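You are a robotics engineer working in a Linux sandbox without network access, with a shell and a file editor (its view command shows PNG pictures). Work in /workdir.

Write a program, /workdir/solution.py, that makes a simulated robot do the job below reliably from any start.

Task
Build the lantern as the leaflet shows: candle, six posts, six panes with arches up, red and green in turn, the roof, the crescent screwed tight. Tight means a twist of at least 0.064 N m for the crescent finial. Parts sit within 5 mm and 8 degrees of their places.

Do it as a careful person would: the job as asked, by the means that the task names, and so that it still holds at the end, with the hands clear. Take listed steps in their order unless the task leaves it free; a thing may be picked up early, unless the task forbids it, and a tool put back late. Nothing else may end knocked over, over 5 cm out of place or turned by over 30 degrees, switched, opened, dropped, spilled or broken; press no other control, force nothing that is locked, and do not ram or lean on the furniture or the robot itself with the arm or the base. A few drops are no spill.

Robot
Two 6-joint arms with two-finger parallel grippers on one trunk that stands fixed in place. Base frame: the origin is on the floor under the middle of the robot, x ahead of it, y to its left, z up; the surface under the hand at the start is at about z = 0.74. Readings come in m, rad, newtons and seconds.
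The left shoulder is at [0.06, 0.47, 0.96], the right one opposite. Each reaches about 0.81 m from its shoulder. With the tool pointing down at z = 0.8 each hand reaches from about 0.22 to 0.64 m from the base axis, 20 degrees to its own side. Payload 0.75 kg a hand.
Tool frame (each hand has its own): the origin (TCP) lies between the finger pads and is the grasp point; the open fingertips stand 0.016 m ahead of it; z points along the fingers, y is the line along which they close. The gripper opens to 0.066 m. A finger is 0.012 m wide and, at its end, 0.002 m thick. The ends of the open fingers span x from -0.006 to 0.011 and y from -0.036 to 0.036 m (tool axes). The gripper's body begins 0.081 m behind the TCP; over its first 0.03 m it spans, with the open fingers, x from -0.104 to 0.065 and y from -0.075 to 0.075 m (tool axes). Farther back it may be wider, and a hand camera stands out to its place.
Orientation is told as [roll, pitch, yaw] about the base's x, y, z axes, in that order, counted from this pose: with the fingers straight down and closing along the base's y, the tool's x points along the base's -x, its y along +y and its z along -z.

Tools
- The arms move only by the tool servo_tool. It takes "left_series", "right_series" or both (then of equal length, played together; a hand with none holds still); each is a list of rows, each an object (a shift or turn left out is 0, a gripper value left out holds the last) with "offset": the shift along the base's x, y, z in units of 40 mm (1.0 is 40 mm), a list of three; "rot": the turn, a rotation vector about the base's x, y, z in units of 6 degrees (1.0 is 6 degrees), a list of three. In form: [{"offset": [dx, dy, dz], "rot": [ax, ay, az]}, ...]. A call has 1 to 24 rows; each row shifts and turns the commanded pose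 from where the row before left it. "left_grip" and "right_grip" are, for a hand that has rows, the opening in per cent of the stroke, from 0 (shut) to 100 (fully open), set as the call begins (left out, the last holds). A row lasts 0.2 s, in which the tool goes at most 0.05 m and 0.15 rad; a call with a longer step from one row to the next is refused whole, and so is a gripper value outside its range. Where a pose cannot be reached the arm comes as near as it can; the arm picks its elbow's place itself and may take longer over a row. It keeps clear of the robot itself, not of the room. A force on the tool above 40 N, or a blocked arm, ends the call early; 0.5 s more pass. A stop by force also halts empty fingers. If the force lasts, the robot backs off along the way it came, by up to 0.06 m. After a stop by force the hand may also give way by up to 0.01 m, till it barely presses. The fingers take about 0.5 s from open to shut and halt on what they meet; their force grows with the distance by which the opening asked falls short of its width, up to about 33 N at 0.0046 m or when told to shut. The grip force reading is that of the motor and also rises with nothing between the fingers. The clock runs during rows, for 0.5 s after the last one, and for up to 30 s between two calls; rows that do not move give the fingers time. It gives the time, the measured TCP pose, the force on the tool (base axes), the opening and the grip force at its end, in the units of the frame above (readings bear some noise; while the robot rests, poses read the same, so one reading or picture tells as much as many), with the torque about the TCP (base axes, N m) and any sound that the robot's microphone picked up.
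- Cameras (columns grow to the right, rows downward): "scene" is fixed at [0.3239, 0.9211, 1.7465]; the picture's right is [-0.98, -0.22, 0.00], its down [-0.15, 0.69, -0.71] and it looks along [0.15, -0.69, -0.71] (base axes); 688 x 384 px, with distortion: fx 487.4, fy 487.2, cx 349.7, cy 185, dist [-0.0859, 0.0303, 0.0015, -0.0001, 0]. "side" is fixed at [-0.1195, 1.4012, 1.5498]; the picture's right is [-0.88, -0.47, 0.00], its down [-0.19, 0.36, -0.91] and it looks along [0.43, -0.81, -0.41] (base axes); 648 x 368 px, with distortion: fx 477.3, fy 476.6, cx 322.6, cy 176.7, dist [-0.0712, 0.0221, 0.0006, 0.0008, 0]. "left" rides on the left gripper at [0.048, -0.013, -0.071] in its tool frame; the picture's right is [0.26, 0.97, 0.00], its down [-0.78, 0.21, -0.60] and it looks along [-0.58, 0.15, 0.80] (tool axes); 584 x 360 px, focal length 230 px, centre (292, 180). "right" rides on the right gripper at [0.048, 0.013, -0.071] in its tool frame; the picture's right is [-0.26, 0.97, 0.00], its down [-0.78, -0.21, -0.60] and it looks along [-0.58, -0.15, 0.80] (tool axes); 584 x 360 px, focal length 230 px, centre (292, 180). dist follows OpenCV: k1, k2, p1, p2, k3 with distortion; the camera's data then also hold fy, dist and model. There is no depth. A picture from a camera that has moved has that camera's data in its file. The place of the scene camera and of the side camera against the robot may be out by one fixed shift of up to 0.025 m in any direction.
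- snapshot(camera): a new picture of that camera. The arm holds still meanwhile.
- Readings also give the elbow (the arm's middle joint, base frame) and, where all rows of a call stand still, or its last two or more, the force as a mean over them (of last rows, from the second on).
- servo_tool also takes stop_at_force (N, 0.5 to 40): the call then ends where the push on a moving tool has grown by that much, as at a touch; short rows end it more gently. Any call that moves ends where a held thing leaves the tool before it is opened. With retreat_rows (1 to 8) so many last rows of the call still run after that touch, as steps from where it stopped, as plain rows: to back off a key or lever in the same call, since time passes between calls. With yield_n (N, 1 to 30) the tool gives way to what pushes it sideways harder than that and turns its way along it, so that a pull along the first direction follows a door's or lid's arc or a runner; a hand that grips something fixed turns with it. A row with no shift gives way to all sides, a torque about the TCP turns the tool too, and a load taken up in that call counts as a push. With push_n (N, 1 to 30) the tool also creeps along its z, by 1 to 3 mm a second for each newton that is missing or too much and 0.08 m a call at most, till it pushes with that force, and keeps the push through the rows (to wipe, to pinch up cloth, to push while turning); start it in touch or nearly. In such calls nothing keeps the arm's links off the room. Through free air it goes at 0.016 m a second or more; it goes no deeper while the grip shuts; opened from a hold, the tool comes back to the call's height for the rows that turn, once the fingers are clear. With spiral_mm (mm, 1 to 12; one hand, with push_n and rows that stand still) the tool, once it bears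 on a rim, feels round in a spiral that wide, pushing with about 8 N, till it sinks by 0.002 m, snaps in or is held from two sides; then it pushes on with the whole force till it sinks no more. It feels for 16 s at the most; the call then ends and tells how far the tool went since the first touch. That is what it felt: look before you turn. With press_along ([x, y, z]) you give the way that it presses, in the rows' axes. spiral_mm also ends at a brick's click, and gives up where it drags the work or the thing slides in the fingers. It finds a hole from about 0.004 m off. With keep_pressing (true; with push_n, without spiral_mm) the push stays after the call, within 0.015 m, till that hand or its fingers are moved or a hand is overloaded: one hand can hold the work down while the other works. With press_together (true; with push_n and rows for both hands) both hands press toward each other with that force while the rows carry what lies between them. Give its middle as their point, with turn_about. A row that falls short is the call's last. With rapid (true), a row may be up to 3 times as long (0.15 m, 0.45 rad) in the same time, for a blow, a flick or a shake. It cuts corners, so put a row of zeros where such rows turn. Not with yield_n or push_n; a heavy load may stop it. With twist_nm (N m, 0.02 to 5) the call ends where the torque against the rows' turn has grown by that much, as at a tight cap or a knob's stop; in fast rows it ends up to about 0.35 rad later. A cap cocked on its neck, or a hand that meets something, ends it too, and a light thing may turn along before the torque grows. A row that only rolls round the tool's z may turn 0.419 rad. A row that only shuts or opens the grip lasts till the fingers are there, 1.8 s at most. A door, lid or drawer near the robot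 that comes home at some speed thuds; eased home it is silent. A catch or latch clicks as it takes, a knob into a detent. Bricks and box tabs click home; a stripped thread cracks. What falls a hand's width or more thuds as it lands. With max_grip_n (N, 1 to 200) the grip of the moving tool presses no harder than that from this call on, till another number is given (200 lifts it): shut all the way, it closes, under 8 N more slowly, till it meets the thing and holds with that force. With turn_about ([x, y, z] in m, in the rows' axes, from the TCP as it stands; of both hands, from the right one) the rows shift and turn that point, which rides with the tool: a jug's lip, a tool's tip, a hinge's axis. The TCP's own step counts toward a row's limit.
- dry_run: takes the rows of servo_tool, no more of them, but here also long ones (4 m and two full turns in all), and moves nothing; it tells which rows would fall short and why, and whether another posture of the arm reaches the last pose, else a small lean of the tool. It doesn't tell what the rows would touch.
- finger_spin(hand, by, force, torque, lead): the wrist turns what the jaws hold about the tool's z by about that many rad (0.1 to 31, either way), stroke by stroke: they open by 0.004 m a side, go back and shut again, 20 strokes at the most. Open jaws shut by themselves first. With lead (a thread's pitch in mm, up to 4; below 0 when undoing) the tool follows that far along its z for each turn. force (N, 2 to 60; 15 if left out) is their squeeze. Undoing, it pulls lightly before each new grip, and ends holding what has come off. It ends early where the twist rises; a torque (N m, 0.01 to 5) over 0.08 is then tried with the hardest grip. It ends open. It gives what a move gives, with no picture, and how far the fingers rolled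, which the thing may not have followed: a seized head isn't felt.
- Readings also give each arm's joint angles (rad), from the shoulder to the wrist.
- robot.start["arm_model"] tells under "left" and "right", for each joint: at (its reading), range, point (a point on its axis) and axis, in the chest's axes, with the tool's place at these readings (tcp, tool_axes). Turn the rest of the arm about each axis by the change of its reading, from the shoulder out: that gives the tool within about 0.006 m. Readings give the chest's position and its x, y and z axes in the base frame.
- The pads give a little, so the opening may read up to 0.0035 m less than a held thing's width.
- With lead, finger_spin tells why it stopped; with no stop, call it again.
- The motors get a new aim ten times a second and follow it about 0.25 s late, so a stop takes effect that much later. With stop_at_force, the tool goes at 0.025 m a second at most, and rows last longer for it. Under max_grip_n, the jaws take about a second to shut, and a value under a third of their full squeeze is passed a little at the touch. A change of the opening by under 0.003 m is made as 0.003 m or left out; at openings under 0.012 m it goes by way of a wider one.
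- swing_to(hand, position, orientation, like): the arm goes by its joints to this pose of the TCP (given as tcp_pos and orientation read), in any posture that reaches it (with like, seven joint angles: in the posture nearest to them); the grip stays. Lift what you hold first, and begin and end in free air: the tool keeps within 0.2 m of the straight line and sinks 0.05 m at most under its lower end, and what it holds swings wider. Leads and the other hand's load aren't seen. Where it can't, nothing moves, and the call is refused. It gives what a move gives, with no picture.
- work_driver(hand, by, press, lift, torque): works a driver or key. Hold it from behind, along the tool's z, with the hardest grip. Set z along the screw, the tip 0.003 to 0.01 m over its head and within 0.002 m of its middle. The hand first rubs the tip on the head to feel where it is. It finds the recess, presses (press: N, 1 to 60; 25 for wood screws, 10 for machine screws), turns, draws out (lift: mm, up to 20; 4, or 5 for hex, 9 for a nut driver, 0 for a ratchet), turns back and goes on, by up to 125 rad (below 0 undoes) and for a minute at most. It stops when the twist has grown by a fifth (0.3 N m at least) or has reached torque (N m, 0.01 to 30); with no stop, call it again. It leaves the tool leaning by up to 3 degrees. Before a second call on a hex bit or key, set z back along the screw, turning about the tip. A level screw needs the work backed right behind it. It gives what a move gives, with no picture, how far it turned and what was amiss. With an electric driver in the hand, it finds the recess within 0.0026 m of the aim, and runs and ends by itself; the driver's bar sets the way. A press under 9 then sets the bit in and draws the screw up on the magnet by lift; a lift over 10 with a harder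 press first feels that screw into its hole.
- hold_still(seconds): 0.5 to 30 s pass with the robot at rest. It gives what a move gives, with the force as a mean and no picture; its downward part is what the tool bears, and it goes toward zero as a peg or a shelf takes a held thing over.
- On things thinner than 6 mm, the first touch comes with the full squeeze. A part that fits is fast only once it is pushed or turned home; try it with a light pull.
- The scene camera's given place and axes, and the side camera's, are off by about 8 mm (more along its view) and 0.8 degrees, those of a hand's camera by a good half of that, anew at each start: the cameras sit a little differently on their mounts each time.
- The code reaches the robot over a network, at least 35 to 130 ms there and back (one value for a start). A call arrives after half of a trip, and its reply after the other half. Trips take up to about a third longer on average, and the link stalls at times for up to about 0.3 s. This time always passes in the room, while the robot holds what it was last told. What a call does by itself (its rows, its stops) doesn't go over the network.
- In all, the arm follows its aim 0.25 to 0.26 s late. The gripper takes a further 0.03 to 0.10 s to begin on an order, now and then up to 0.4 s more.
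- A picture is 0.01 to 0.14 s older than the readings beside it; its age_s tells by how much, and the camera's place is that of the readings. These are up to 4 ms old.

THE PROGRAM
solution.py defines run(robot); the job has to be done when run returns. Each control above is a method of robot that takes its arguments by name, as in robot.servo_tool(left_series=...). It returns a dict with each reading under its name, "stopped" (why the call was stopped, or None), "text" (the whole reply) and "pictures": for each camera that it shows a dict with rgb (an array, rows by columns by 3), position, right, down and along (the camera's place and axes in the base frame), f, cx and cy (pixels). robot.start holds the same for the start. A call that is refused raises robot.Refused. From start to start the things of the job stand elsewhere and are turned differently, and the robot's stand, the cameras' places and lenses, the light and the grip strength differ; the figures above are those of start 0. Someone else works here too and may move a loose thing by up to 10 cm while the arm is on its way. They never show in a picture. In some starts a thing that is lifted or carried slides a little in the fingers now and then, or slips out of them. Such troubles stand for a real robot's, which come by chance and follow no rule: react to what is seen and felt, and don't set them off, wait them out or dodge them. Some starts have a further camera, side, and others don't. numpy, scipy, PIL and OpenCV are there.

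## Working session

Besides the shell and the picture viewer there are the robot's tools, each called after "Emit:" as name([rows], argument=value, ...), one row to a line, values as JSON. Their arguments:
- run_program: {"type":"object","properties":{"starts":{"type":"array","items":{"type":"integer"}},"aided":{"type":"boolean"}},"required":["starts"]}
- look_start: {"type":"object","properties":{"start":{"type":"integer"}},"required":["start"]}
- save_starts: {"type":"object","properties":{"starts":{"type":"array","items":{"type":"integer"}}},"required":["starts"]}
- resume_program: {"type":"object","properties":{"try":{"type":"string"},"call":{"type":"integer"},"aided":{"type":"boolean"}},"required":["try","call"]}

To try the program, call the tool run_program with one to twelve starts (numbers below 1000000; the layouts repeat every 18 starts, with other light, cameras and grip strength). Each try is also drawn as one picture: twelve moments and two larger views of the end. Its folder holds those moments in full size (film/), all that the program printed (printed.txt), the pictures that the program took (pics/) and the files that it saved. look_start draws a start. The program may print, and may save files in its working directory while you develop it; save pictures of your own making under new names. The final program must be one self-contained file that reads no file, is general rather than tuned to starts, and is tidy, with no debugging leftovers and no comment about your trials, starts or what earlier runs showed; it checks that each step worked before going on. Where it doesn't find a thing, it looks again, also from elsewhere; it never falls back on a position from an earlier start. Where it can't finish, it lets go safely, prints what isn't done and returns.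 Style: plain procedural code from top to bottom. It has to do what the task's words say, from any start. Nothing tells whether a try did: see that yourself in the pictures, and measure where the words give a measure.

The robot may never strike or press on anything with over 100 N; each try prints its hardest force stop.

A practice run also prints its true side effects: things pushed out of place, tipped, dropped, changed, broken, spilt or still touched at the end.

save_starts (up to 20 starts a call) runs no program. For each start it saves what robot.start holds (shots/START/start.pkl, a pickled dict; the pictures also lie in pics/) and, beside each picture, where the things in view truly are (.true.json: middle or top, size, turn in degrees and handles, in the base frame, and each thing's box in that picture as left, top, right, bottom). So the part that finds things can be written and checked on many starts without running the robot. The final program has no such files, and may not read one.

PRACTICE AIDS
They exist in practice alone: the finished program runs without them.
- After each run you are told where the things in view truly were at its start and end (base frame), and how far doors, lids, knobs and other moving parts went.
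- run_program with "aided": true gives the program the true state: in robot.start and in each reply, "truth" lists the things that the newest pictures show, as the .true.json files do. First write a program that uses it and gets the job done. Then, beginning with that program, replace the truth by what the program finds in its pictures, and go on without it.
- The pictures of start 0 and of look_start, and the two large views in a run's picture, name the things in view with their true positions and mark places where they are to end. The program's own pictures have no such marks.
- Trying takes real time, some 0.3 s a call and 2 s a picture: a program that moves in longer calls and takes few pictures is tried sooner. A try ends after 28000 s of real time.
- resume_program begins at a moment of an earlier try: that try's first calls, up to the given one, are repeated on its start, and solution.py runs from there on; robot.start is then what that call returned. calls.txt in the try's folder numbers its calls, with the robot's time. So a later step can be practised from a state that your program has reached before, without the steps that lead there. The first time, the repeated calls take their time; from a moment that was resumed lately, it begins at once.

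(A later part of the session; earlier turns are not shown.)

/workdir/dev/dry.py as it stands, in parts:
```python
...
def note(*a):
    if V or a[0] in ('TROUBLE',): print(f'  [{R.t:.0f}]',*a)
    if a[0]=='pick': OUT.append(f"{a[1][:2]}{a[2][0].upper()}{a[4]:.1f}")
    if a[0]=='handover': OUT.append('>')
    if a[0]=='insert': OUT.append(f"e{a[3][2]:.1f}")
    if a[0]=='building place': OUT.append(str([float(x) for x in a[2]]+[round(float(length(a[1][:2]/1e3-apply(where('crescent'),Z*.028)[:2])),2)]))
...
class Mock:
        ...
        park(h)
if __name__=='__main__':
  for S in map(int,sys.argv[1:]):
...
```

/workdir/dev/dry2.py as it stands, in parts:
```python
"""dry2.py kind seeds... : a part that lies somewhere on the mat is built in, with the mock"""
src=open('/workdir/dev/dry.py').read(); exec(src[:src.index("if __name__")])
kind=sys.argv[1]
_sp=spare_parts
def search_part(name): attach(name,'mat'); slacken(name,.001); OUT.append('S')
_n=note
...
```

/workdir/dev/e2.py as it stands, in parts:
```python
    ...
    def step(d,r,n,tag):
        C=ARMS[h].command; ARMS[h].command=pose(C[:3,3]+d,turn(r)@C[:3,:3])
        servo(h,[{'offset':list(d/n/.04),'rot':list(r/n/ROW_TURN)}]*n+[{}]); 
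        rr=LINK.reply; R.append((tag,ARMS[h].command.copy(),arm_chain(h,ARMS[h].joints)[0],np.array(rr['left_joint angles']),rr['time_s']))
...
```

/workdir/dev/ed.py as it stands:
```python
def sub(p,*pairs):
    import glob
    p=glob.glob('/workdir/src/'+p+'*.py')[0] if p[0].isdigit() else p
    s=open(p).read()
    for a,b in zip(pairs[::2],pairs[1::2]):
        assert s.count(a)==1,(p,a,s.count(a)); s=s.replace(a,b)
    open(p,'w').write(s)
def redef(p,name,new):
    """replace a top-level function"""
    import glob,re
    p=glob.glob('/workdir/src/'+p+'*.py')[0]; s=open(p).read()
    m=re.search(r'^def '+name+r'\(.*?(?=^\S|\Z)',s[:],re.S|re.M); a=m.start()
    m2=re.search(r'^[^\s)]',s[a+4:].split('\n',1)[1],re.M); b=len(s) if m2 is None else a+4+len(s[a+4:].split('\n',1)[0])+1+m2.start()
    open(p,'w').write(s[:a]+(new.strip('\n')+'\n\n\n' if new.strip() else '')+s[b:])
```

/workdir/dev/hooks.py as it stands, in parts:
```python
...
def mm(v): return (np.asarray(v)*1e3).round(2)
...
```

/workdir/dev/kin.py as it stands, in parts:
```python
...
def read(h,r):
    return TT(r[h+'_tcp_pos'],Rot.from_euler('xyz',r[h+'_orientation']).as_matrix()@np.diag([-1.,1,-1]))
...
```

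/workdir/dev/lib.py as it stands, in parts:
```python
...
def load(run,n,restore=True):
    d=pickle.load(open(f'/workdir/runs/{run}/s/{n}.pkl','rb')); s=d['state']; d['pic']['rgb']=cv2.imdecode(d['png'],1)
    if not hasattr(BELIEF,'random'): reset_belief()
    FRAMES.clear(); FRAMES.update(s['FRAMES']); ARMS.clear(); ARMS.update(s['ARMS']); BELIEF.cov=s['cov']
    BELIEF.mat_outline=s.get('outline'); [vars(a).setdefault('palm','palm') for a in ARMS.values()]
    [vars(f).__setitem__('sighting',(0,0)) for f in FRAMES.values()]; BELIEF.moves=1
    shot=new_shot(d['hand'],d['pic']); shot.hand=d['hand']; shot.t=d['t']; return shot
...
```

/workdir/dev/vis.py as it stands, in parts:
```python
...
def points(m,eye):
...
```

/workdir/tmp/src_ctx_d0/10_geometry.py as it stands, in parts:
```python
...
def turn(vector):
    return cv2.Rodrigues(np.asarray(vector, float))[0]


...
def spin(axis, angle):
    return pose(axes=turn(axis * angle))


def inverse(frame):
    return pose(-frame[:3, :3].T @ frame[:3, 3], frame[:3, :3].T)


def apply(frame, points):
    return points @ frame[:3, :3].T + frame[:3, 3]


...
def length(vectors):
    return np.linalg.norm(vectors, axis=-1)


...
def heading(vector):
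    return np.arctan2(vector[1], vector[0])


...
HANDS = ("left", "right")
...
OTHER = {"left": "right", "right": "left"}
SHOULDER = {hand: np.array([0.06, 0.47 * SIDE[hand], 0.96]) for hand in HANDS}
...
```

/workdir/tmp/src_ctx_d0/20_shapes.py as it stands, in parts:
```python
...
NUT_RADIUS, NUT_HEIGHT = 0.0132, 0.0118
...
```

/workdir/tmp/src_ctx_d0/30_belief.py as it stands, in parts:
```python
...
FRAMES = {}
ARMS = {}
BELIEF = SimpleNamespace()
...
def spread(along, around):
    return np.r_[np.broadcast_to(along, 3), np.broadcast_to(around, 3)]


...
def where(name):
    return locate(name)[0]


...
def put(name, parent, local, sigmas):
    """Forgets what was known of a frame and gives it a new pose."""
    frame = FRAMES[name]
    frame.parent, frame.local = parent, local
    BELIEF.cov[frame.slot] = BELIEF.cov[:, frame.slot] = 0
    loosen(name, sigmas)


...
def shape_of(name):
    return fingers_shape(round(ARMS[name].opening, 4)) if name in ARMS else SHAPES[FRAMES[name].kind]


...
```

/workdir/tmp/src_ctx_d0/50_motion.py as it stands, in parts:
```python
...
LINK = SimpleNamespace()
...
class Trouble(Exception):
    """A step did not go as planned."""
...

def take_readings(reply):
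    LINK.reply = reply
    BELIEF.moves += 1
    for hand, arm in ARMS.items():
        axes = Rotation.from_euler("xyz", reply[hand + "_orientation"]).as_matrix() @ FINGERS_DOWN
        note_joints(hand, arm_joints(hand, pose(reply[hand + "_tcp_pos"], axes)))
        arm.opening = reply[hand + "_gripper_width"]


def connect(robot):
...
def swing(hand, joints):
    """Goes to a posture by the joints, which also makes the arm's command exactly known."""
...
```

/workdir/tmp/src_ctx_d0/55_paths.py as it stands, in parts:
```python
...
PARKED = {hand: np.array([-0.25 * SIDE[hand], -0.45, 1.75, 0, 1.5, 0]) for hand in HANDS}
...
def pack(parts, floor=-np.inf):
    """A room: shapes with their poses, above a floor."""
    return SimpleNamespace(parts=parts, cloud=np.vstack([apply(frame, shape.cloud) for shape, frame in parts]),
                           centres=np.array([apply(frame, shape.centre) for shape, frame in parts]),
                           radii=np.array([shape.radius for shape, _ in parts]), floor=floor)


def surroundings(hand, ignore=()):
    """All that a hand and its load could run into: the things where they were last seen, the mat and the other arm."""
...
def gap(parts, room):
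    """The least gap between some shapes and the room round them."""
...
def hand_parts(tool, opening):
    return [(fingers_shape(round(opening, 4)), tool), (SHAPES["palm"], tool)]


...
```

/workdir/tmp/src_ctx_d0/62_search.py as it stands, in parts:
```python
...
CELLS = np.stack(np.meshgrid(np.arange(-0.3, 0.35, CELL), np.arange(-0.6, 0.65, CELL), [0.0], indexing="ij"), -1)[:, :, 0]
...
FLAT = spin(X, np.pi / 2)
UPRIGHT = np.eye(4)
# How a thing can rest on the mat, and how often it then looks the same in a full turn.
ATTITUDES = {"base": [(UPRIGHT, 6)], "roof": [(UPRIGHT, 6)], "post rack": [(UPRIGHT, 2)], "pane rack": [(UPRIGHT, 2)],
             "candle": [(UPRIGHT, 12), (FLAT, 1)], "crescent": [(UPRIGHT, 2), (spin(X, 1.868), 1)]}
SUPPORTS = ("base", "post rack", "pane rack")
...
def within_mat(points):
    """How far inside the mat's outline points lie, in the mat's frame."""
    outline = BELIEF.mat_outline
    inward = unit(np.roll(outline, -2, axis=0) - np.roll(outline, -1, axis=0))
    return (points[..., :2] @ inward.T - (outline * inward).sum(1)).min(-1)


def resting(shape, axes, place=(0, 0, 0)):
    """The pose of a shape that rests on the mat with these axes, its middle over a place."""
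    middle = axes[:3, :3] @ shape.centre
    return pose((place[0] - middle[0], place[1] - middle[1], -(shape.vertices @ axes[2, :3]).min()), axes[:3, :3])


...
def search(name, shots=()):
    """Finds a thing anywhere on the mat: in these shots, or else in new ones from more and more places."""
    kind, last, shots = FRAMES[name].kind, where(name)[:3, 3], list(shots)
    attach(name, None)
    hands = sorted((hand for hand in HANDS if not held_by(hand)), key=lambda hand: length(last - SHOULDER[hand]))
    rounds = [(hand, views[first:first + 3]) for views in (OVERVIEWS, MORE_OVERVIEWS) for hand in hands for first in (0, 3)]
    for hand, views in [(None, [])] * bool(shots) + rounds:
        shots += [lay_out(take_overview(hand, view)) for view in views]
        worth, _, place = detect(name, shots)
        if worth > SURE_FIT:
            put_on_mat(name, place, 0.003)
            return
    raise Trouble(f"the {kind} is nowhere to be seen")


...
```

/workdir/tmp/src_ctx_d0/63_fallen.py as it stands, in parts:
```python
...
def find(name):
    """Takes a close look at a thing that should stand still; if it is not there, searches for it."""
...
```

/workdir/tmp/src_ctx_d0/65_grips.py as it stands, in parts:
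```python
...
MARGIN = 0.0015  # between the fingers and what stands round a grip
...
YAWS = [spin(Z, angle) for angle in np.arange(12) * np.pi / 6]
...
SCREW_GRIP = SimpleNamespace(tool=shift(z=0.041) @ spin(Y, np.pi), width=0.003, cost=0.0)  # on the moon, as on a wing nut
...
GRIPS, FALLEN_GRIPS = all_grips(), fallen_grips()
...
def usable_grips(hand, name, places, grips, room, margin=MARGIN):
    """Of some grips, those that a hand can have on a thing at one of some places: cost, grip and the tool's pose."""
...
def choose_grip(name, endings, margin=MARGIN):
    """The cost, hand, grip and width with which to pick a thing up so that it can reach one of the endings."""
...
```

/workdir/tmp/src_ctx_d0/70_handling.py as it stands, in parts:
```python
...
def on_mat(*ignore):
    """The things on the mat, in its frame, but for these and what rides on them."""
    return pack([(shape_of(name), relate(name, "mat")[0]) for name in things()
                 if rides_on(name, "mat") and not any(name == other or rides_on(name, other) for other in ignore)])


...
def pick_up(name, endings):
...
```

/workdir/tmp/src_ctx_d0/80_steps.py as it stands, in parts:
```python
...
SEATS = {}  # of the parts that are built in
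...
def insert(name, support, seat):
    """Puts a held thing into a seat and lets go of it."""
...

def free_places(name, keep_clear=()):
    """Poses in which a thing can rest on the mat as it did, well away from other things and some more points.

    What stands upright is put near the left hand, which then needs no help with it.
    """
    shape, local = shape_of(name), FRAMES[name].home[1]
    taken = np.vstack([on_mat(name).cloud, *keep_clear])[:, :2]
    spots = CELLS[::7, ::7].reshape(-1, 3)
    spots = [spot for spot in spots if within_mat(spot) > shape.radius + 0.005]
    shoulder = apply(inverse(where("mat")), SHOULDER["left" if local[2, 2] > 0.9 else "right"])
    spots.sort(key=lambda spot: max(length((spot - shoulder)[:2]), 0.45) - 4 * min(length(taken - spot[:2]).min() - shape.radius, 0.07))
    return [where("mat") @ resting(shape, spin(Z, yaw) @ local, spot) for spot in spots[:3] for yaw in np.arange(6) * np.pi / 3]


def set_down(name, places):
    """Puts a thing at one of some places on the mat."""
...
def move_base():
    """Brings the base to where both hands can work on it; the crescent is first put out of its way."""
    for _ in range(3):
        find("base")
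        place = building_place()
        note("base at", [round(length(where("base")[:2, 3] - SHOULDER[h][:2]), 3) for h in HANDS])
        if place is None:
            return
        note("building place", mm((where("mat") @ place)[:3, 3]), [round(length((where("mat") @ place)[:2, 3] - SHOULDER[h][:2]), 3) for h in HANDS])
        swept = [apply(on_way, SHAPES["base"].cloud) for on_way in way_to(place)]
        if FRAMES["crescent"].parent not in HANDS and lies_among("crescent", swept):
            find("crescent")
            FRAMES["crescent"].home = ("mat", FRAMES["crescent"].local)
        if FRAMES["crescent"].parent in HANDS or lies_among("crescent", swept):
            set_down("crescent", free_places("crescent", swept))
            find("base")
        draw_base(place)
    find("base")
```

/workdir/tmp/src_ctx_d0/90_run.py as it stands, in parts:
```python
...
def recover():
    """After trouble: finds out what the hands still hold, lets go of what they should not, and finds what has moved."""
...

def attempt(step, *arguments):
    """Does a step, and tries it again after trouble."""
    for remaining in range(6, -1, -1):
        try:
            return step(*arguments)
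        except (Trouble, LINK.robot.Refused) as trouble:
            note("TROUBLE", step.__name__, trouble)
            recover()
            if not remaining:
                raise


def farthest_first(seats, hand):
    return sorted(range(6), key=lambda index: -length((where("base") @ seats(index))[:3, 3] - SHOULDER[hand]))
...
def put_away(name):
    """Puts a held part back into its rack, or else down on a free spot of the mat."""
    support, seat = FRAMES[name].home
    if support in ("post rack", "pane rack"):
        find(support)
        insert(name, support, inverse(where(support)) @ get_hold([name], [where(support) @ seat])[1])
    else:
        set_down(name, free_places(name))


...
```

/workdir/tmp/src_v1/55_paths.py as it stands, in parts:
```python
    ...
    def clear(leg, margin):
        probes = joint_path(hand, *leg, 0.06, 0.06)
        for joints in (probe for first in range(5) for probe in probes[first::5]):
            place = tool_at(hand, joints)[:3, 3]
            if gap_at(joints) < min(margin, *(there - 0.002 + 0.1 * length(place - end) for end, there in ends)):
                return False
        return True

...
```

```bash
cd /workdir; sort -n /tmp/a.txt /tmp/b.txt | paste - - - -
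```

```text
125 a5 up gap13 cost inf	127 a26 up gap14 cost inf	127 a31 up gap12 cost inf	129 a-37 up gap16 cost inf
129 a-54 up gap14 cost 3.3	132 a62 lying gap16 cost inf	133 a16 lying gap15 cost inf	134 a11 up gap17 cost inf
135 a110 lying gap16 cost inf	135 a7 up gap16 cost inf	136 a-3 lying gap12 cost inf	137 a-26 up gap17 cost inf
137 a104 lying gap13 cost inf	138 a-37 up gap30 cost inf	138 a-76 lying gap12 cost 1.3	140 a-29 up gap27 cost inf
143 a-14 up gap20 cost inf	145 a-28 up gap30 cost inf	145 a35 lying gap19 cost inf	146 a33 lying gap30 cost inf
147 a-99 lying gap17 cost 1.1	149 a-17 up gap26 cost 3.3	149 a-99 up gap16 cost 3.3	150 a-34 up gap30 cost inf
150 a36 lying gap22 cost inf	151 a-15 lying gap23 cost inf	152 a-112 up gap30 cost inf	152 a-37 lying gap30 cost 1.4
152 a5 up gap30 cost inf	154 a-108 up gap19 cost inf	154 a21 up gap30 cost inf	154 a34 lying gap30 cost inf
154 a5 lying gap25 cost inf	155 a-103 lying gap13 cost 1.1	155 a-47 up gap30 cost inf	155 a-76 lying gap20 cost 1.1
156 a-113 lying gap19 cost 1.2	156 a-32 lying gap30 cost 1.7	157 a34 up gap30 cost 0.1	160 a6 lying gap30 cost inf
161 a-69 up gap16 cost 3.2	163 a31 lying gap30 cost inf	164 a-104 lying gap21 cost 1.1	164 a-46 up gap30 cost inf
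164 a-5 lying gap30 cost inf	164 a48 up gap30 cost inf	165 a25 lying gap30 cost inf	167 a-11 lying gap30 cost 1.4
169 a-45 lying gap30 cost 1.0	169 a-58 up gap20 cost 3.4	170 a-26 lying gap30 cost 1.4	171 a11 up gap30 cost 3.3
173 a-37 lying gap30 cost 1.3	173 a14 lying gap30 cost inf	173 a23 lying gap30 cost inf	174 a37 lying gap30 cost inf
178 a-56 up gap19 cost inf	178 a35 lying gap30 cost inf	180 a18 lying gap30 cost inf	182 a-25 up gap30 cost inf
182 a10 lying gap30 cost inf	182 a9 up gap30 cost 3.8	183 a10 lying gap30 cost inf	185 a-4 lying gap30 cost 2.5
185 a31 up gap30 cost 0.8	186 a47 lying gap30 cost inf	187 a-15 lying gap30 cost inf	188 a27 up gap30 cost 0.5
189 a-10 up gap30 cost inf	191 a-8 up gap30 cost inf	192 a28 up gap30 cost inf	193 a-6 up gap30 cost inf
193 a-8 lying gap30 cost 2.3	194 a22 up gap30 cost 0.6	195 a-17 lying gap30 cost 1.8	196 a-24 lying gap30 cost 1.1
197 a-11 lying gap30 cost 2.5	197 a-17 up gap30 cost inf	198 a58 up gap27 cost 0.0	199 a51 lying gap30 cost inf
200 a37 lying gap30 cost inf	200 a39 up gap30 cost 0.2	200 a58 lying gap30 cost inf	201 a-24 lying gap30 cost 1.2
203 a16 up gap30 cost 3.1	209 a-22 up gap30 cost inf	210 a14 lying gap30 cost inf	210 a38 lying gap30 cost inf
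210 a58 lying gap23 cost inf	211 a18 lying gap30 cost inf	211 a61 lying gap24 cost inf	217 a-33 lying gap24 cost inf
218 a-1 up gap30 cost 3.7	218 a-46 up gap13 cost 3.3	218 a31 lying gap30 cost inf	218 a35 up gap30 cost 0.7
218 a69 up gap16 cost 0.0	221 a48 up gap30 cost 0.4	221 a51 up gap30 cost 0.0	225 a-40 lying gap22 cost 1.1
225 a-8 lying gap30 cost inf	226 a7 up gap30 cost 3.4	229 a47 lying gap30 cost inf	230 a12 up gap30 cost 3.3
231 a4 up gap30 cost 3.3	231 a9 up gap30 cost inf	232 a-1 lying gap30 cost 3.9	232 a-35 lying gap30 cost inf
232 a29 lying gap30 cost inf	232 a4 up gap30 cost inf	233 a16 up gap30 cost 3.4	233 a28 up gap30 cost 0.6
233 a3 up gap30 cost inf	235 a7 up gap30 cost inf	237 a-33 up gap25 cost inf	238 a16 lying gap30 cost inf
238 a28 up gap30 cost 3.1	238 a45 up gap30 cost 0.1	238 a53 up gap30 cost 0.0	240 a55 lying gap30 cost inf
```

```bash
cd /workdir; cat > /tmp/l.py <<'E'
import json,glob,numpy as np
for s in range(18):
    L={}
    for f in glob.glob(f'/workdir/shots/{s}/pics/*.true.json'):
        for t in json.load(open(f))['things']: L.setdefault(t['name'],{})[tuple(np.round(t['centre'],2))]=t
    g=lambda n:np.mean([t['centre'] for t in L[n].values()],0)[:2] if n in L else np.full(2,np.nan)
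    o=(g('brass post')+g('red pane'))/2
    c=list(L['crescent finial'].values())[0] if 'crescent finial' in L else {}
    print(s,'o',o.round(2),*[f"{n.split()[-1]} {(g(n)-o).round(2)}" for n in('lantern base','lantern roof','battery candle','crescent finial')],c.get('tilt'))
E
python3 /tmp/l.py; sed -n 1,142p src/55_paths.py
```

```text
0 o [0.47 0.05] base [0.09 0.01] roof [0.14 0.25] candle [-0.09  0.11] finial [-0.06 -0.09] 107
1 o [0.43 0.12] base [ 0.11 -0.01] roof [0.14 0.34] candle [-0.08  0.05] finial [ 0.16 -0.17] 107
2 o [0.37 0.11] base [ 0.18 -0.02] roof [0.14 0.28] candle [-0.04  0.09] finial [ 0.21 -0.24] 107
3 o [ 0.38 -0.  ] base [ 0.11 -0.  ] roof [0.17 0.18] candle [-0.07  0.05] finial [ 0.03 -0.13] 107
4 o [0.4  0.04] base [ 0.15 -0.04] roof [0.13 0.29] candle [-0.02  0.06] finial [-0.05 -0.11] 107
5 o [0.41 0.05] base [ 0.11 -0.05] roof [0.13 0.2 ] candle [-0.03  0.07] finial [-0.06 -0.09] 107
6 o [0.42 0.03] base [ 0.13 -0.  ] roof [0.16 0.29] candle [-0.1   0.06] finial [ 0.18 -0.17] 107
7 o [ 0.37 -0.01] base [ 0.11 -0.  ] roof [0.17 0.21] candle [-0.09  0.05] finial [-0.03 -0.1 ] 107
8 o [0.41 0.01] base [ 0.13 -0.  ] roof [0.16 0.32] candle [-0.02  0.35] finial [ 0.18 -0.23] 107
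9 o [0.37 0.03] base [ 0.11 -0.  ] roof [0.11 0.26] candle [-0.01  0.09] finial [ 0.03 -0.13] 107
10 o [0.37 0.1 ] base [ 0.12 -0.04] roof [0.18 0.32] candle [-0.1   0.09] finial [-0.05 -0.06] 0
11 o [0.46 0.1 ] base [ 0.13 -0.05] roof [0.15 0.18] candle [-0.09  0.06] finial [-0.04 -0.11] 107
12 o [0.42 0.03] base [0.11 0.  ] roof [0.15 0.23] candle [-0.03  0.1 ] finial [ 0.06 -0.14] 107
13 o [0.42 0.03] base [ 0.11 -0.  ] roof [0.17 0.21] candle [-0.09  0.05] finial [-0.04 -0.13] 107
14 o [0.42 0.05] base [ 0.08 -0.03] roof [0.14 0.23] candle [-0.05  0.08] finial [-0.05 -0.06] 0
15 o [0.41 0.02] base [ 0.1  -0.01] roof [0.16 0.24] candle [-0.07  0.08] finial [-0.06 -0.12] 107
16 o [ 0.36 -0.  ] base [ 0.14 -0.02] roof [0.15 0.28] candle [-0.03  0.06] finial [ 0.18 -0.18] 107
17 o [0.47 0.03] base [0.12 0.01] roof [0.16 0.31] candle [-0.1   0.04] finial [ 0.01 -0.13] 107
# ---------------------------------------------------------------- room to move

LOWEST_JOINTS = np.array([-2.9, -1.7, 0.5, -2.4, 0.3, -2.9])
HIGHEST_JOINTS = np.array([2.9, 1.15, 2.7, 2.4, 2.1, 2.9])
LONGEST_REACH = 0.592  # from the shoulder to the wrist
ROOMY = 0.03  # a gap larger than this counts as this
PARKED = {hand: np.array([-0.25 * SIDE[hand], -0.45, 1.75, 0, 1.5, 0]) for hand in HANDS}


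def strain(joints):
    """How awkward a posture is: a stretched elbow and a straight wrist make the arm's moves scatter."""
    if (joints < LOWEST_JOINTS).any() or (joints > HIGHEST_JOINTS).any():
        return np.inf
    return (8 * max(0, 1.2 - joints[2]) ** 2 + 4 * max(0, 0.7 - joints[4]) ** 2
            + 0.15 * joints[3] ** 2 + 0.02 * joints[5] ** 2)


def depth_gap(shape, frame, points):
    """About how near some points come to a shape's solids; below zero inside them."""
    local = apply(inverse(frame), points)
    local = local[length(local - shape.centre) < shape.radius + ROOMY]
    if not len(local):
        return ROOMY
    planes = shape.planes.transpose(1, 0, 2)
    return float((planes[..., :3] @ local.T.astype(np.float32) + planes[..., 3:]).max(0).min())


def pack(parts, floor=-np.inf):
    """A room: shapes with their poses, above a floor."""
    return SimpleNamespace(parts=parts, cloud=np.vstack([apply(frame, shape.cloud) for shape, frame in parts]),
                           centres=np.array([apply(frame, shape.centre) for shape, frame in parts]),
                           radii=np.array([shape.radius for shape, _ in parts]), floor=floor)


def surroundings(hand, ignore=()):
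    """All that a hand and its load could run into: the things where they were last seen, the mat and the other arm."""
    other = OTHER[hand]
    parts = [(shape_of(name), where(name)) for name, frame in FRAMES.items() if frame.kind and name not in ignore and not rides_on(name, hand)]
    if other not in ignore:
        parts += arm_parts(other, ARMS[other].joints, ARMS[other].opening)
    if BELIEF.mat_outline is not None:
        right, left = sorted(sorted(BELIEF.mat_outline, key=lambda corner: corner[0])[2:], key=lambda corner: corner[1])
        parts.append((SHAPES["leaflet"], where("mat") @ shift(*(left + right) / 2) @ spin(Z, heading(left - right) - np.pi / 2)))
    return pack(parts + [(SHAPES["stand"], np.eye(4))], where("mat")[2, 3])


def load_of(bearer):
    """What a hand holds or what stands in a thing: shapes with their poses in its frame."""
    return [(shape_of(name), relate(name, bearer)[0]) for name, frame in FRAMES.items() if frame.kind and rides_on(name, bearer)]


def gap(parts, room):
    """The least gap between some shapes and the room round them."""
    least = ROOMY
    for shape, frame in parts:
        vertices = apply(frame, shape.vertices)
        least = min(least, vertices[:, 2].min() - room.floor)
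        near = np.flatnonzero(length(room.centres - apply(frame, shape.centre)) < room.radii + shape.radius + ROOMY)
        if len(near):
            least = min(least, depth_gap(shape, frame, room.cloud), *(depth_gap(*room.parts[index], vertices) for index in near))
    return least


def hand_parts(tool, opening):
    return [(fingers_shape(round(opening, 4)), tool), (SHAPES["palm"], tool)]


def arm_gap(hand, joints, opening, room, load=()):
    parts = arm_parts(hand, joints, opening)
    return gap(parts[:3] + [(shape, parts[0][1] @ local) for shape, local in load], room)


def ways_out(hand, joints):
    """Postures by which an arm may get away from one: above it, behind it, toward the shoulder and to the sides."""
    tool = tool_at(hand, joints)
    inward = unit((SHOULDER[hand] - tool[:3, 3]) * (1, 1, 0))
    steps = [Z * height for height in (0.03, 0.06, 0.1, 0.14, 0.19, 0.25)] + [-tool[:3, 2] * back for back in (0.05, 0.1, 0.16)]
    steps += [way * far + Z * height for way in (inward, -inward, np.cross(Z, inward), np.cross(inward, Z))
              for far, height in ((0.06, 0.01), (0.12, 0.06), (0.15, 0.2))]
    for step in steps:
        wrist = tool[:3, 3] + step - WRIST_TO_TCP * tool[:3, 2] - SHOULDER[hand]
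        excess = max(0, length(wrist[:2]) - np.sqrt(max(0.04, LONGEST_REACH ** 2 - wrist[2] ** 2)))
        yield np.clip(joints_for(hand, pose(step - unit(wrist * (1, 1, 0)) * excess) @ tool), LOWEST_JOINTS, HIGHEST_JOINTS)


def plan_path(hand, goal, opening):
    """The shortest path by some postures that keeps a margin, or near its ends as much as they do; else None.

    Out of a narrow spot it may at first come closer still.
    """
    room, load, start = surroundings(hand), load_of(hand), ARMS[hand].joints
    ends = [(tool_at(hand, joints)[:3, 3], arm_gap(hand, joints, opening, room, load)) for joints in (start, goal)]

    def is_free(joints, margin, closer):
        leaving, arriving = (there - 0.002 + 0.12 * length(tool_at(hand, joints)[:3, 3] - end) for end, there in ends)
        return arm_gap(hand, joints, opening, room, load) >= min(margin, leaving - closer, arriving)

    @lru_cache(maxsize=None)
    def is_clear(first, second, *demand):
        probes = joint_path(hand, stops[first], stops[second], 0.06, 0.06)[::-1]
        return all(is_free(probe, *demand) for skip in range(5) for probe in probes[skip::5])

    stops = np.array([start, goal, PARKED[hand], *ways_out(hand, start), *ways_out(hand, goal)])
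    places = np.array([tool_at(hand, joints)[:3, 3] for joints in stops])
    for demand in [(0.028, 0), (0.018, 0), (0.009, 0)] + [(0.009, 0.003), (0.009, 0.006), (0.009, 0.012)] * int(ends[0][1] < 0.01):
        costs = 0.04 + length(places - places[:, None]) + 0.1 * np.abs(stops - stops[:, None]).max(-1)
        costs[:, [not is_free(joints, *demand) for joints in stops]] = 0
        while (before := dijkstra(costs, indices=0, return_predecessors=True)[1])[1] >= 0:
            legs = [(before[1], 1)]
            while legs[0][0]:
                legs.insert(0, (before[legs[0][0]], legs[0][0]))
            blocked = next((leg for leg in legs if not is_clear(*leg, *demand)), None)
            if blocked is None:
                speeds = [0.2 if length(places[first] - places[second]) > 0.12 else 0.12 for first, second in legs]
                return [joints for (first, second), speed in zip(legs, speeds)
                        for joints in joint_path(hand, stops[first], stops[second], speed) + [stops[second]]]
            costs[blocked] = 0
    return None


def travel(hand, joints, opening=None):
    """Takes an arm to a posture; an idle arm that is in the way is parked first."""
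    arm, other = ARMS[hand], OTHER[hand]
    if np.abs(joints - arm.joints).max() < 0.01 and opening is None:
        return
    widest = max(arm.opening, opening or 0)
    can_yield = not held_by(other) and joints is not PARKED[hand]
    if can_yield and arm_gap(hand, joints, widest, pack(arm_parts(other, ARMS[other].joints, FULL_OPENING)), load_of(hand)) < 0.025:
        park(other)
    path = plan_path(hand, joints, widest)
    if path is None and can_yield:
        park(other)
        path = plan_path(hand, joints, widest)
    if path is None:
        raise NoPath(f"no free path for the {hand} arm")
    follow(hand, path, 0.6, opening=opening)


def park(hand):
    travel(hand, PARKED[hand])
```

```bash
cd /workdir; cat > dev/dry4.py <<'E'
"""dry4.py first last : is a moved crescent within reach once the lantern stands?"""
import sys,glob
src=open('/workdir/dev/dry.py').read(); exec(src[:src.index("if __name__")])
name='crescent'; CP=sorted(glob.glob('/workdir/runs/039_*/cp_roof.pkl')+glob.glob('/workdir/runs/046_*/cp_roof.pkl'))
def setup(seed):
    global R
    rng=np.random.default_rng(seed); f=CP[seed%len(CP)]; S=int(f.split('start')[1].split('/')[0]); R=Mock(S%18); SEATS.clear(); connect(R)
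    s=pickle.load(open(f,'rb'))
    FRAMES.clear(); FRAMES.update(s['FRAMES']); BELIEF.cov=s['cov']; BELIEF.mat_outline=s['outline']; SEATS.update(s['SEATS'])
    for h in HANDS: ARMS[h].offsets=s['ARMS'][h].offsets; swing(h,PARKED[h])
    shape=shape_of(name); room=on_mat(name); c=apply(FRAMES[name].local,shape.centre); up=rng.random()<.15; BELIEF.tints={1:1}
    while 1:
        spot=c+turn(Z*rng.uniform(0,7))@X*rng.uniform(0,.1)
        T=resting(shape,spin(Z,rng.uniform(0,7))@spin(X,1.868*(1-up)),spot)
        if within_mat(spot)>.025 and gap([(shape,T)],room)>.012: break
    put(name,'mat',T,spread(.001,.01)); d=spot-FRAMES['base'].local[:3,3]
    return f"{seed} L{S%18} r{length(d[:2])*1e3:.0f} a{np.degrees(heading(d)):.0f} d{length((apply(where('mat'),spot)-SHOULDER['right'])[:2]):.2f} {'up' if up else 'ly'} gap{gap([(shape,T)],room)*1e3:.0f}"
if __name__=='__main__':
  for seed in range(int(sys.argv[1]),int(sys.argv[2])):
    t=setup(seed)
    moon=[(g.cost,g,None) for g in GRIPS[name] if g.width==SCREW_GRIP.width]
    c=next((c for m in (MARGIN,0,-MARGIN) if (c:=choose_grip(name,{'left':moon,'right':[]},m)[0])<np.inf),np.inf)
    print(t,f"cost {c:.1f}",flush=True)
E
(timeout 550 python3 dev/dry4.py 0 70 > /tmp/a.txt &  timeout 550 python3 dev/dry4.py 70 140 > /tmp/b.txt; wait); cat /tmp/a.txt /tmp/b.txt | wc -l;  cat /tmp/a.txt /tmp/b.txt | grep -v "cost [01]" | paste - - -
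```

```text
140
3 L3 r172 a-50 d0.53 up gap30 cost 4.2	9 L10 r254 a66 d0.86 ly gap30 cost inf	11 L5 r439 a-91 d0.35 up gap30 cost 3.2
16 L10 r210 a56 d0.82 ly gap30 cost inf	18 L1 r166 a-35 d0.68 ly gap30 cost 4.5	26 L10 r224 a55 d0.83 ly gap30 cost inf
27 L11 r139 a-63 d0.65 ly gap13 cost 3.5	29 L6 r290 a-43 d0.63 up gap16 cost 3.7	33 L10 r179 a53 d0.79 ly gap30 cost inf
34 L0 r134 a-87 d0.57 up gap18 cost 3.3	35 L1 r167 a-21 d0.72 ly gap30 cost inf	38 L4 r136 a-99 d0.49 ly gap15 cost 3.5
43 L10 r221 a53 d0.83 ly gap30 cost inf	44 L11 r140 a-66 d0.65 up gap17 cost 3.6	50 L10 r231 a40 d0.83 ly gap30 cost inf
52 L1 r254 a-37 d0.69 ly gap23 cost 2.3	53 L2 r319 a-47 d0.57 up gap30 cost 3.3	60 L10 r223 a53 d0.83 ly gap30 cost inf
65 L8 r348 a-47 d0.60 up gap27 cost 3.3	67 L10 r266 a53 d0.88 ly gap30 cost inf	71 L3 r132 a-50 d0.54 ly gap13 cost 3.4
77 L10 r195 a55 d0.80 ly gap30 cost inf	84 L10 r267 a41 d0.87 ly gap30 cost inf	85 L0 r152 a-66 d0.60 up gap30 cost 3.4
86 L1 r222 a-26 d0.72 ly gap30 cost 2.4	89 L4 r146 a-103 d0.48 ly gap17 cost 3.3	94 L10 r222 a35 d0.82 ly gap30 cost inf
101 L10 r268 a72 d0.88 ly gap22 cost inf	103 L1 r251 a-34 d0.70 ly gap22 cost inf	111 L10 r268 a56 d0.88 ly gap30 cost inf
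112 L11 r152 a-92 d0.59 up gap20 cost 4.1	113 L5 r410 a-82 d0.42 up gap17 cost 3.2	118 L10 r237 a50 d0.85 ly gap30 cost inf
120 L1 r248 a-36 d0.69 ly gap21 cost 2.0	126 L7 r134 a-82 d0.45 up gap13 cost inf	127 L8 r317 a-46 d0.60 up gap13 cost 3.3
128 L10 r190 a63 d0.80 ly gap30 cost inf	132 L7 r183 a-66 d0.47 up gap13 cost 3.5	135 L10 r272 a70 d0.88 ly gap30 cost inf
136 L0 r124 a-93 d0.57 up gap13 cost 4.0	137 L1 r200 a-35 d0.68 ly gap19 cost 2.1	
```

```bash
cd /workdir; cat dev/ed.py; grep -n "\.home\|home=" src/*.py; cat > /tmp/e.py <<'E'
import sys; sys.path.insert(0,'/workdir/dev')
from ed import *
redef('80','free_places','''def free_places(name, hand, attitude=UPRIGHT, keep_clear=()):
    """Poses in which a thing can rest on the mat near a hand, well away from other things and some more points."""
    shape, shoulder = shape_of(name), apply(inverse(where("mat")), SHOULDER[hand])
    taken = np.vstack([on_mat(name).cloud, *keep_clear])[:, :2]
    spots = [spot for spot in CELLS[::7, ::7].reshape(-1, 3) if within_mat(spot) > shape.radius + 0.005]
    spots.sort(key=lambda spot: max(length((spot - shoulder)[:2]), 0.45) - 4 * min(length(taken - spot[:2]).min() - shape.radius, 0.07))
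    return [where("mat") @ resting(shape, yaw @ attitude, spot) for spot in spots[:3] for yaw in YAWS[::2]]
''')
sub('80','''            find("crescent")
            FRAMES["crescent"].home = ("mat", FRAMES["crescent"].local)
''','''            find("crescent")
''','''set_down("crescent", free_places("crescent", swept))''',
'''set_down("crescent", free_places("crescent", "left", UPRIGHT, swept) + free_places("crescent", "right", TOPPLED, swept))''')
sub('62','''UPRIGHT = np.eye(4)
''','''UPRIGHT = np.eye(4)
TOPPLED = spin(X, 1.868)  # a crescent on its side
''','(spin(X, 1.868), 1)','(TOPPLED, 1)',
'''    raise Trouble(f"the {kind} is nowhere to be seen")''','''    raise Missing(f"the {kind} is nowhere to be seen")''')
sub('63','''    raise Trouble(f"the {kind} is nowhere to be seen")''','''    raise Missing(f"the {kind} is nowhere to be seen")''')
sub('50','''def take_readings(''','''class Missing(Trouble):
    """A search has not turned a thing up."""


def take_readings(''')
sub('85','''        find("crescent")
        pick_up("crescent", {hand: moon, OTHER[hand]: []})
''','''        find("crescent")
        endings = {hand: moon, OTHER[hand]: []}
        if choose_grip("crescent", endings, -MARGIN)[0] == np.inf:  # no grip where it lies leads on to the moon
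            set_down("crescent", free_places("crescent", OTHER[hand]) + free_places("crescent", OTHER[hand], TOPPLED))
        pick_up("crescent", endings)
''')
sub('90','set_down(name, free_places(name))','set_down(name, free_places(name, "left") + free_places(name, "right"))')
redef('90','attempt','''def attempt(step, *arguments):
    """Does a step, and tries it again after trouble; a search in vain counts for several tries."""
    tries = 7
    while True:
        try:
            return step(*arguments)
        except (Trouble, LINK.robot.Refused) as trouble:
            note("TROUBLE", step.__name__, trouble)
            tries -= 4 if isinstance(trouble, Missing) else 1
            recover()
            if tries <= 0:
                raise
''')
E
python3 /tmp/e.py; python3 dev/strip.py; sed -n 1,80p dev/dry.py
```

```text
def sub(p,*pairs):
    import glob
    p=glob.glob('/workdir/src/'+p+'*.py')[0] if p[0].isdigit() else p
    s=open(p).read()
    for a,b in zip(pairs[::2],pairs[1::2]):
        assert s.count(a)==1,(p,a,s.count(a)); s=s.replace(a,b)
    open(p,'w').write(s)
def redef(p,name,new):
    """replace a top-level function"""
    import glob,re
    p=glob.glob('/workdir/src/'+p+'*.py')[0]; s=open(p).read()
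    m=re.search(r'^def '+name+r'\(.*?(?=^\S|\Z)',s[:],re.S|re.M); a=m.start()
    m2=re.search(r'^[^\s)]',s[a+4:].split('\n',1)[1],re.M); b=len(s) if m2 is None else a+4+len(s[a+4:].split('\n',1)[0])+1+m2.start()
    open(p,'w').write(s[:a]+(new.strip('\n')+'\n\n\n' if new.strip() else '')+s[b:])
src/30_belief.py:23:    FRAMES[name] = SimpleNamespace(parent=parent, local=local, slot=new_slot(sigmas), kind=kind, home=(parent, local), sighting=(0, 0))
src/70_handling.py:163:    return FRAMES[name].parent == FRAMES[name].home[0]
src/80_steps.py:217:    shape, local = shape_of(name), FRAMES[name].home[1]
src/80_steps.py:303:            FRAMES["crescent"].home = ("mat", FRAMES["crescent"].local)
src/90_run.py:86:    support, seat = FRAMES[name].home
unused at top: set()
2533 lines; longest 147
"""dry.py layouts... : the job with a mock robot and perfect sight"""
exec(open('/workdir/dev/lib.py').read())
import json,traceback
_gl=glob;_js=json
H=open('/workdir/dev/hooks.py').read(); exec(H[H.index('KIND='):H.index('_run=None')])
np.set_printoptions(precision=2)
V=int(os.environ.get('V',0)); OUT=[]
def mm(v): return (np.asarray(v)*1e3).round(1)
def note(*a):
    if V or a[0] in ('TROUBLE',): print(f'  [{R.t:.0f}]',*a)
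    if a[0]=='pick': OUT.append(f"{a[1][:2]}{a[2][0].upper()}{a[4]:.1f}")
    if a[0]=='handover': OUT.append('>')
    if a[0]=='insert': OUT.append(f"e{a[3][2]:.1f}")
    if a[0]=='building place': OUT.append(str([float(x) for x in a[2]]+[round(float(length(a[1][:2]/1e3-apply(where('crescent'),Z*.028)[:2])),2)]))
def checkpoint(t): OUT.append('|')
class Mock:
    Refused=RuntimeError
    def __init__(s,n):
        s.start=pickle.load(open(f'/workdir/shots/{n}/start.pkl','rb')); s.t=0; s.w={h:.066 for h in HANDS}; s.next=0; s.shots=0
        s.q={h:arm_joints(h,rd(h,s.start)) for h in HANDS}; s.c={h:arm_chain(h,s.q[h])[0] for h in HANDS}
    def reply(s):
        r=dict(stopped=None,time_s=s.t,text='')
        for h in HANDS:
            T=arm_chain(h,s.q[h])[0]; r[h+'_tcp_pos']=T[:3,3]; r[h+'_orientation']=Rotation.from_matrix(T[:3,:3]@FINGERS_DOWN).as_euler('xyz'); r[h+'_gripper_width']=s.w[h]; r[h+'_ft_force']=0; r[h+'_moment']=np.array([0,0,.3*('crescent' in FRAMES and FRAMES['crescent'].parent=='roof' and nut_height()<-.0003)])
        return r
    def go(s,h): a=arm_joints(h,s.c[h]); r=np.eye(6)[1]*length((arm_chain(h,a-.05*np.eye(6)[1]*-.5)[1][4]-SHOULDER[h])[:2]); a=a-SHOULDER_SAG*r; p=PLAY+SHOULDER_PLAY*r; s.q[h]=np.clip(s.q[h],a-p,a+p)
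    def servo_tool(s,**k):
        for h in HANDS:
            for row in k.get(h+'_series',[]):
                o=np.array(row.get('offset',(0,0,0)))*.04; r=np.array(row.get('rot',(0,0,0)))*ROW_TURN; assert length(o)<=.05 and length(r)<=.15
                s.c[h]=pose(s.c[h][:3,3]+o,turn(r)@s.c[h][:3,:3]); s.go(h); s.t+=.2
            if h+'_grip' in k: s.w[h]=k[h+'_grip']*.00066 or (s.next-.0013)
        s.t+=.6; return s.reply()
    def swing_to(s,hand,position,orientation,like):
        s.c[hand]=pose(position,Rotation.from_euler('xyz',orientation).as_matrix()@FINGERS_DOWN); s.go(hand); return s.reply()
    def snapshot(s,camera): s.shots+=1; s.t+=.2; return dict(pictures=s.start['pictures'])
def see(shot,name):
    e=visible_edges(shot,shape_of(name),relate(name,shot.camera)[0],obstacles(shot,name)); ok=len(e.slopes)>=20
    if V>1: print('     see',shot.hand,name,len(e.slopes))
    if ok: accept(shot,name,SimpleNamespace(weight=e.slopes.T@e.slopes*.6,pull=np.zeros(6)))
    return ok
LAST={}
_gh=get_hold
def get_hold(*a): LAST['get_hold']=a; return _gh(*a)
_tr=travel
def travel(*a): LAST['travel']=a; return _tr(*a)
_take=take
def take(hand,name,grip,width): R.next=width; _take(hand,name,grip,width)
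_tm=take_moon
def take_moon(hand): R.next=.003; _tm(hand)
_st=start_thread
def start_thread(): _st(); OUT.append('thread')
def search(name,shots=()): raise Trouble('search '+name)
def add_things(): pass
def survey():
    for hand in HANDS: swing(hand,PARKED[hand])
    from_truth(truth_list(S)); c=FRAMES['post rack'].local; a=wrap(heading(c[:3,0]),np.pi); p=FRAMES['pane rack'].local[:3,3]
    ys=[FRAMES[n].local[1,3]+d for n,d in (('post rack',.09),('roof',.09))]; y=(max(ys)+p[1]-.085)/2
    BELIEF.mat_outline=apply(shift(*c[:3,3])@spin(Z,a),rectangle(-.068,.262,-.657,.193,0))[:,:2]
    for h in HANDS:
        for v in OVERVIEWS[:3]: see(take_overview(h,v),'base')
        park(h)
if __name__=='__main__':
  for S in map(int,sys.argv[1:]):
    R=Mock(S); OUT.clear(); t=time.time()
    try: connect(R); SEATS.clear(); build(); [park(h) for h in HANDS]
    except Trouble as e: OUT.append('FAILED '+str(e)); pickle.dump(dict(FRAMES=FRAMES,ARMS=ARMS,cov=BELIEF.cov,outline=BELIEF.mat_outline,SEATS=SEATS,LAST=LAST),open(f'/tmp/fail{S}.pkl','wb'))
    print(S,f'cpu {time.time()-t:.0f} sim {R.t:.0f} shots {R.shots}',' '.join(OUT),flush=True)
```

```bash
cd /workdir; cat > dev/dry5.py <<'E'
"""dry5.py seeds : a moved crescent is screwed on, with the mock"""
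s4=open('/workdir/dev/dry4.py').read(); exec(s4[:s4.index("if __name__=='__main__':\n  for seed")])
s2=open('/workdir/dev/dry2.py').read(); exec(s2[s2.index('def search_part'):s2.index('for seed in')])
_sd=set_down
def set_down(*a): OUT.append('SET'); _sd(*a); OUT.append(str(mm(where('crescent')[:3,3]))+str(where('crescent')[2,2].round(1)))
for seed in map(int,sys.argv[1:]):
    t0=time.time(); t=setup(seed); OUT.clear()
    if seed==243:
        s=pickle.load(open("/workdir/runs/046_start243/cp_failed.pkl",'rb')); FRAMES.clear(); FRAMES.update(s['FRAMES']); BELIEF.cov=s['cov']; BELIEF.mat_outline=s['outline']; SEATS.clear(); SEATS.update(s['SEATS'])
        for h in HANDS: ARMS[h].offsets=s['ARMS'][h].offsets
    try: attempt(start_thread)
    except Trouble as e: OUT.append('FAILED '+str(e))
    print(t,f'cpu {time.time()-t0:.0f}',' '.join(OUT),flush=True)
E
(timeout 570 python3 dev/dry5.py 243 9 16 35 103 > /tmp/a.txt 2>&1 &  timeout 570 python3 dev/dry5.py 126 33 50 67 94 > /tmp/b.txt 2>&1; wait); cat /tmp/a.txt /tmp/b.txt | cut -c1-400
```

```text
243 L5 r433 a-73 d0.48 ly gap30 cpu 232 SET drawr43 T:no grip on t S SET T:no grip on t SET T:no grip on t SET T:no grip on t SET T:no grip on t SET T:no grip on t SET T:no grip on t FAILED no grip on the crescent is within reach
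9 L10 r254 a66 d0.86 ly gap30 cpu 21 SET crL0.1 > [ 360.  -285.   754.6]1.0 crR0.4 > > > thread
16 L10 r210 a56 d0.82 ly gap30 cpu 21 SET crL0.1 > [ 360.  -285.   753.5]1.0 crR0.4 > > > thread
35 L1 r167 a-21 d0.72 ly gap30 cpu 139 SET T:no grip on t SET T:no grip on t SET T:no grip on t SET T:no grip on t SET T:no grip on t SET T:no grip on t SET T:no grip on t FAILED no grip on the crescent is within reach
103 L1 r251 a-34 d0.70 ly gap22 cpu 19 SET drawr32 T:no grip on t S crR0.7 > thread
126 L7 r134 a-82 d0.45 up gap13 cpu 21 SET crR0.2 [ 297.  -390.   751.3]1.0 crR0.4 > > > thread
33 L10 r179 a53 d0.79 ly gap30 cpu 22 SET crL0.1 > [ 360.  -285.   753.5]1.0 crR0.4 > > > thread
50 L10 r231 a40 d0.83 ly gap30 cpu 21 SET crL0.1 > [ 360.  -285.   753.5]1.0 crR0.4 > > > thread
67 L10 r266 a53 d0.88 ly gap30 cpu 21 SET crL0.1 > [ 360.  -285.   753.5]1.0 crR0.4 > > > thread
94 L10 r222 a35 d0.82 ly gap30 cpu 21 SET crL0.1 > [ 360.  -285.   754.6]1.0 crR0.4 > > > thread
```

```bash
cd /workdir; cat > /tmp/g.py <<'E'
src=open('/workdir/dev/dry.py').read(); exec(src[:src.index("if __name__")])
R=Mock(243%18); connect(R)
s=pickle.load(open("/workdir/runs/046_start243/cp_failed.pkl",'rb')); FRAMES.clear(); FRAMES.update(s['FRAMES']); BELIEF.cov=s['cov']; BELIEF.mat_outline=s['outline']; SEATS.update(s['SEATS'])
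for h in HANDS: ARMS[h].offsets=s['ARMS'][h].offsets; swing(h,PARKED[h])
name='crescent'; here=where(name); hand='right'; room=surroundings(hand,[name,'left'])
itself = pack([(shape_of(name), np.eye(4))])
for m in (MARGIN,0,-MARGIN,-.004):
    print(m,[(round(c,1),[g is x for x in GRIPS[name]].index(True)) for c,g,t in usable_grips(hand,name,[here],GRIPS[name],room,m)])
for i in (576,545,546,204): g=GRIPS[name][i]; print(i,mm(gap(hand_parts(g.tool,g.width+.003),itself)))
print(here[:3,:3], NUT_RADIUS)
E
python3 /tmp/g.py; grep -n "crescent" src/20_shapes.py; sed -n '/def crescent_shape/,/^def /p' src/20_shapes.py
```

```text
0.0015 [(np.float64(0.9), 576)]
0 [(np.float64(0.9), 576), (np.float64(1.0), 545)]
-0.0015 [(np.float64(0.6), 204), (np.float64(0.6), 173), (np.float64(0.9), 576), (np.float64(1.0), 545)]
-0.004 [(np.float64(0.4), 174), (np.float64(0.6), 204), (np.float64(0.6), 173), (np.float64(0.7), 546), (np.float64(0.8), 515), (np.float64(0.9), 576), (np.float64(1.0), 545), (np.float64(1.2), 484)]
576 1.4
545 1.9
546 0.8
204 1.8
[[ 0.63 -0.78 -0.  ]
 [ 0.78  0.63  0.  ]
 [-0.   -0.    1.  ]] 0.0132
190:    """The nut's hole is at the origin; the crescent lies in the plane y = 0."""
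297:            "candle": candle_shape(), "roof": roof_shape(), "crescent": finial_shape(),
```

```bash
cd /workdir; (timeout 500 python3 dev/dry.py 10 > /tmp/a.txt 2>&1 & timeout 500 python3 dev/dry.py 14 > /tmp/b.txt 2>&1; wait); cat /tmp/a.txt /tmp/b.txt
```

```text
10 cpu 98 sim 683 shots 209 | caL0.4 e1.2 | [0.503, 0.595, 0.03] crL0.0 | poL0.2 e1.1 poL0.2 e1.2 poL0.0 e1.2 poL0.0 e1.3 poL0.0 e1.6 poL0.0 e1.6 | paL0.4 e1.6 paR1.0 > e1.8 paR0.4 e1.0 paR0.4 e1.3 paR0.2 e1.2 paR0.2 e1.2 | roL0.2 e1.4 | crL0.0 thread | |
14 cpu 102 sim 757 shots 224 | caL0.6 e1.3 | [0.503, 0.658, 0.11] crL0.2 > | poL0.2 e1.1 poL0.2 e1.2 poL0.2 e1.4 poL0.0 e1.4 poL0.0 e1.5 poL0.0 e1.6 | paR1.0 > e1.6 paR1.0 > e1.8 paR0.6 e0.9 paR0.6 e0.9 paR0.6 e1.0 paR0.6 e1.0 | roL0.2 e1.4 | crR0.1 > thread | |
```

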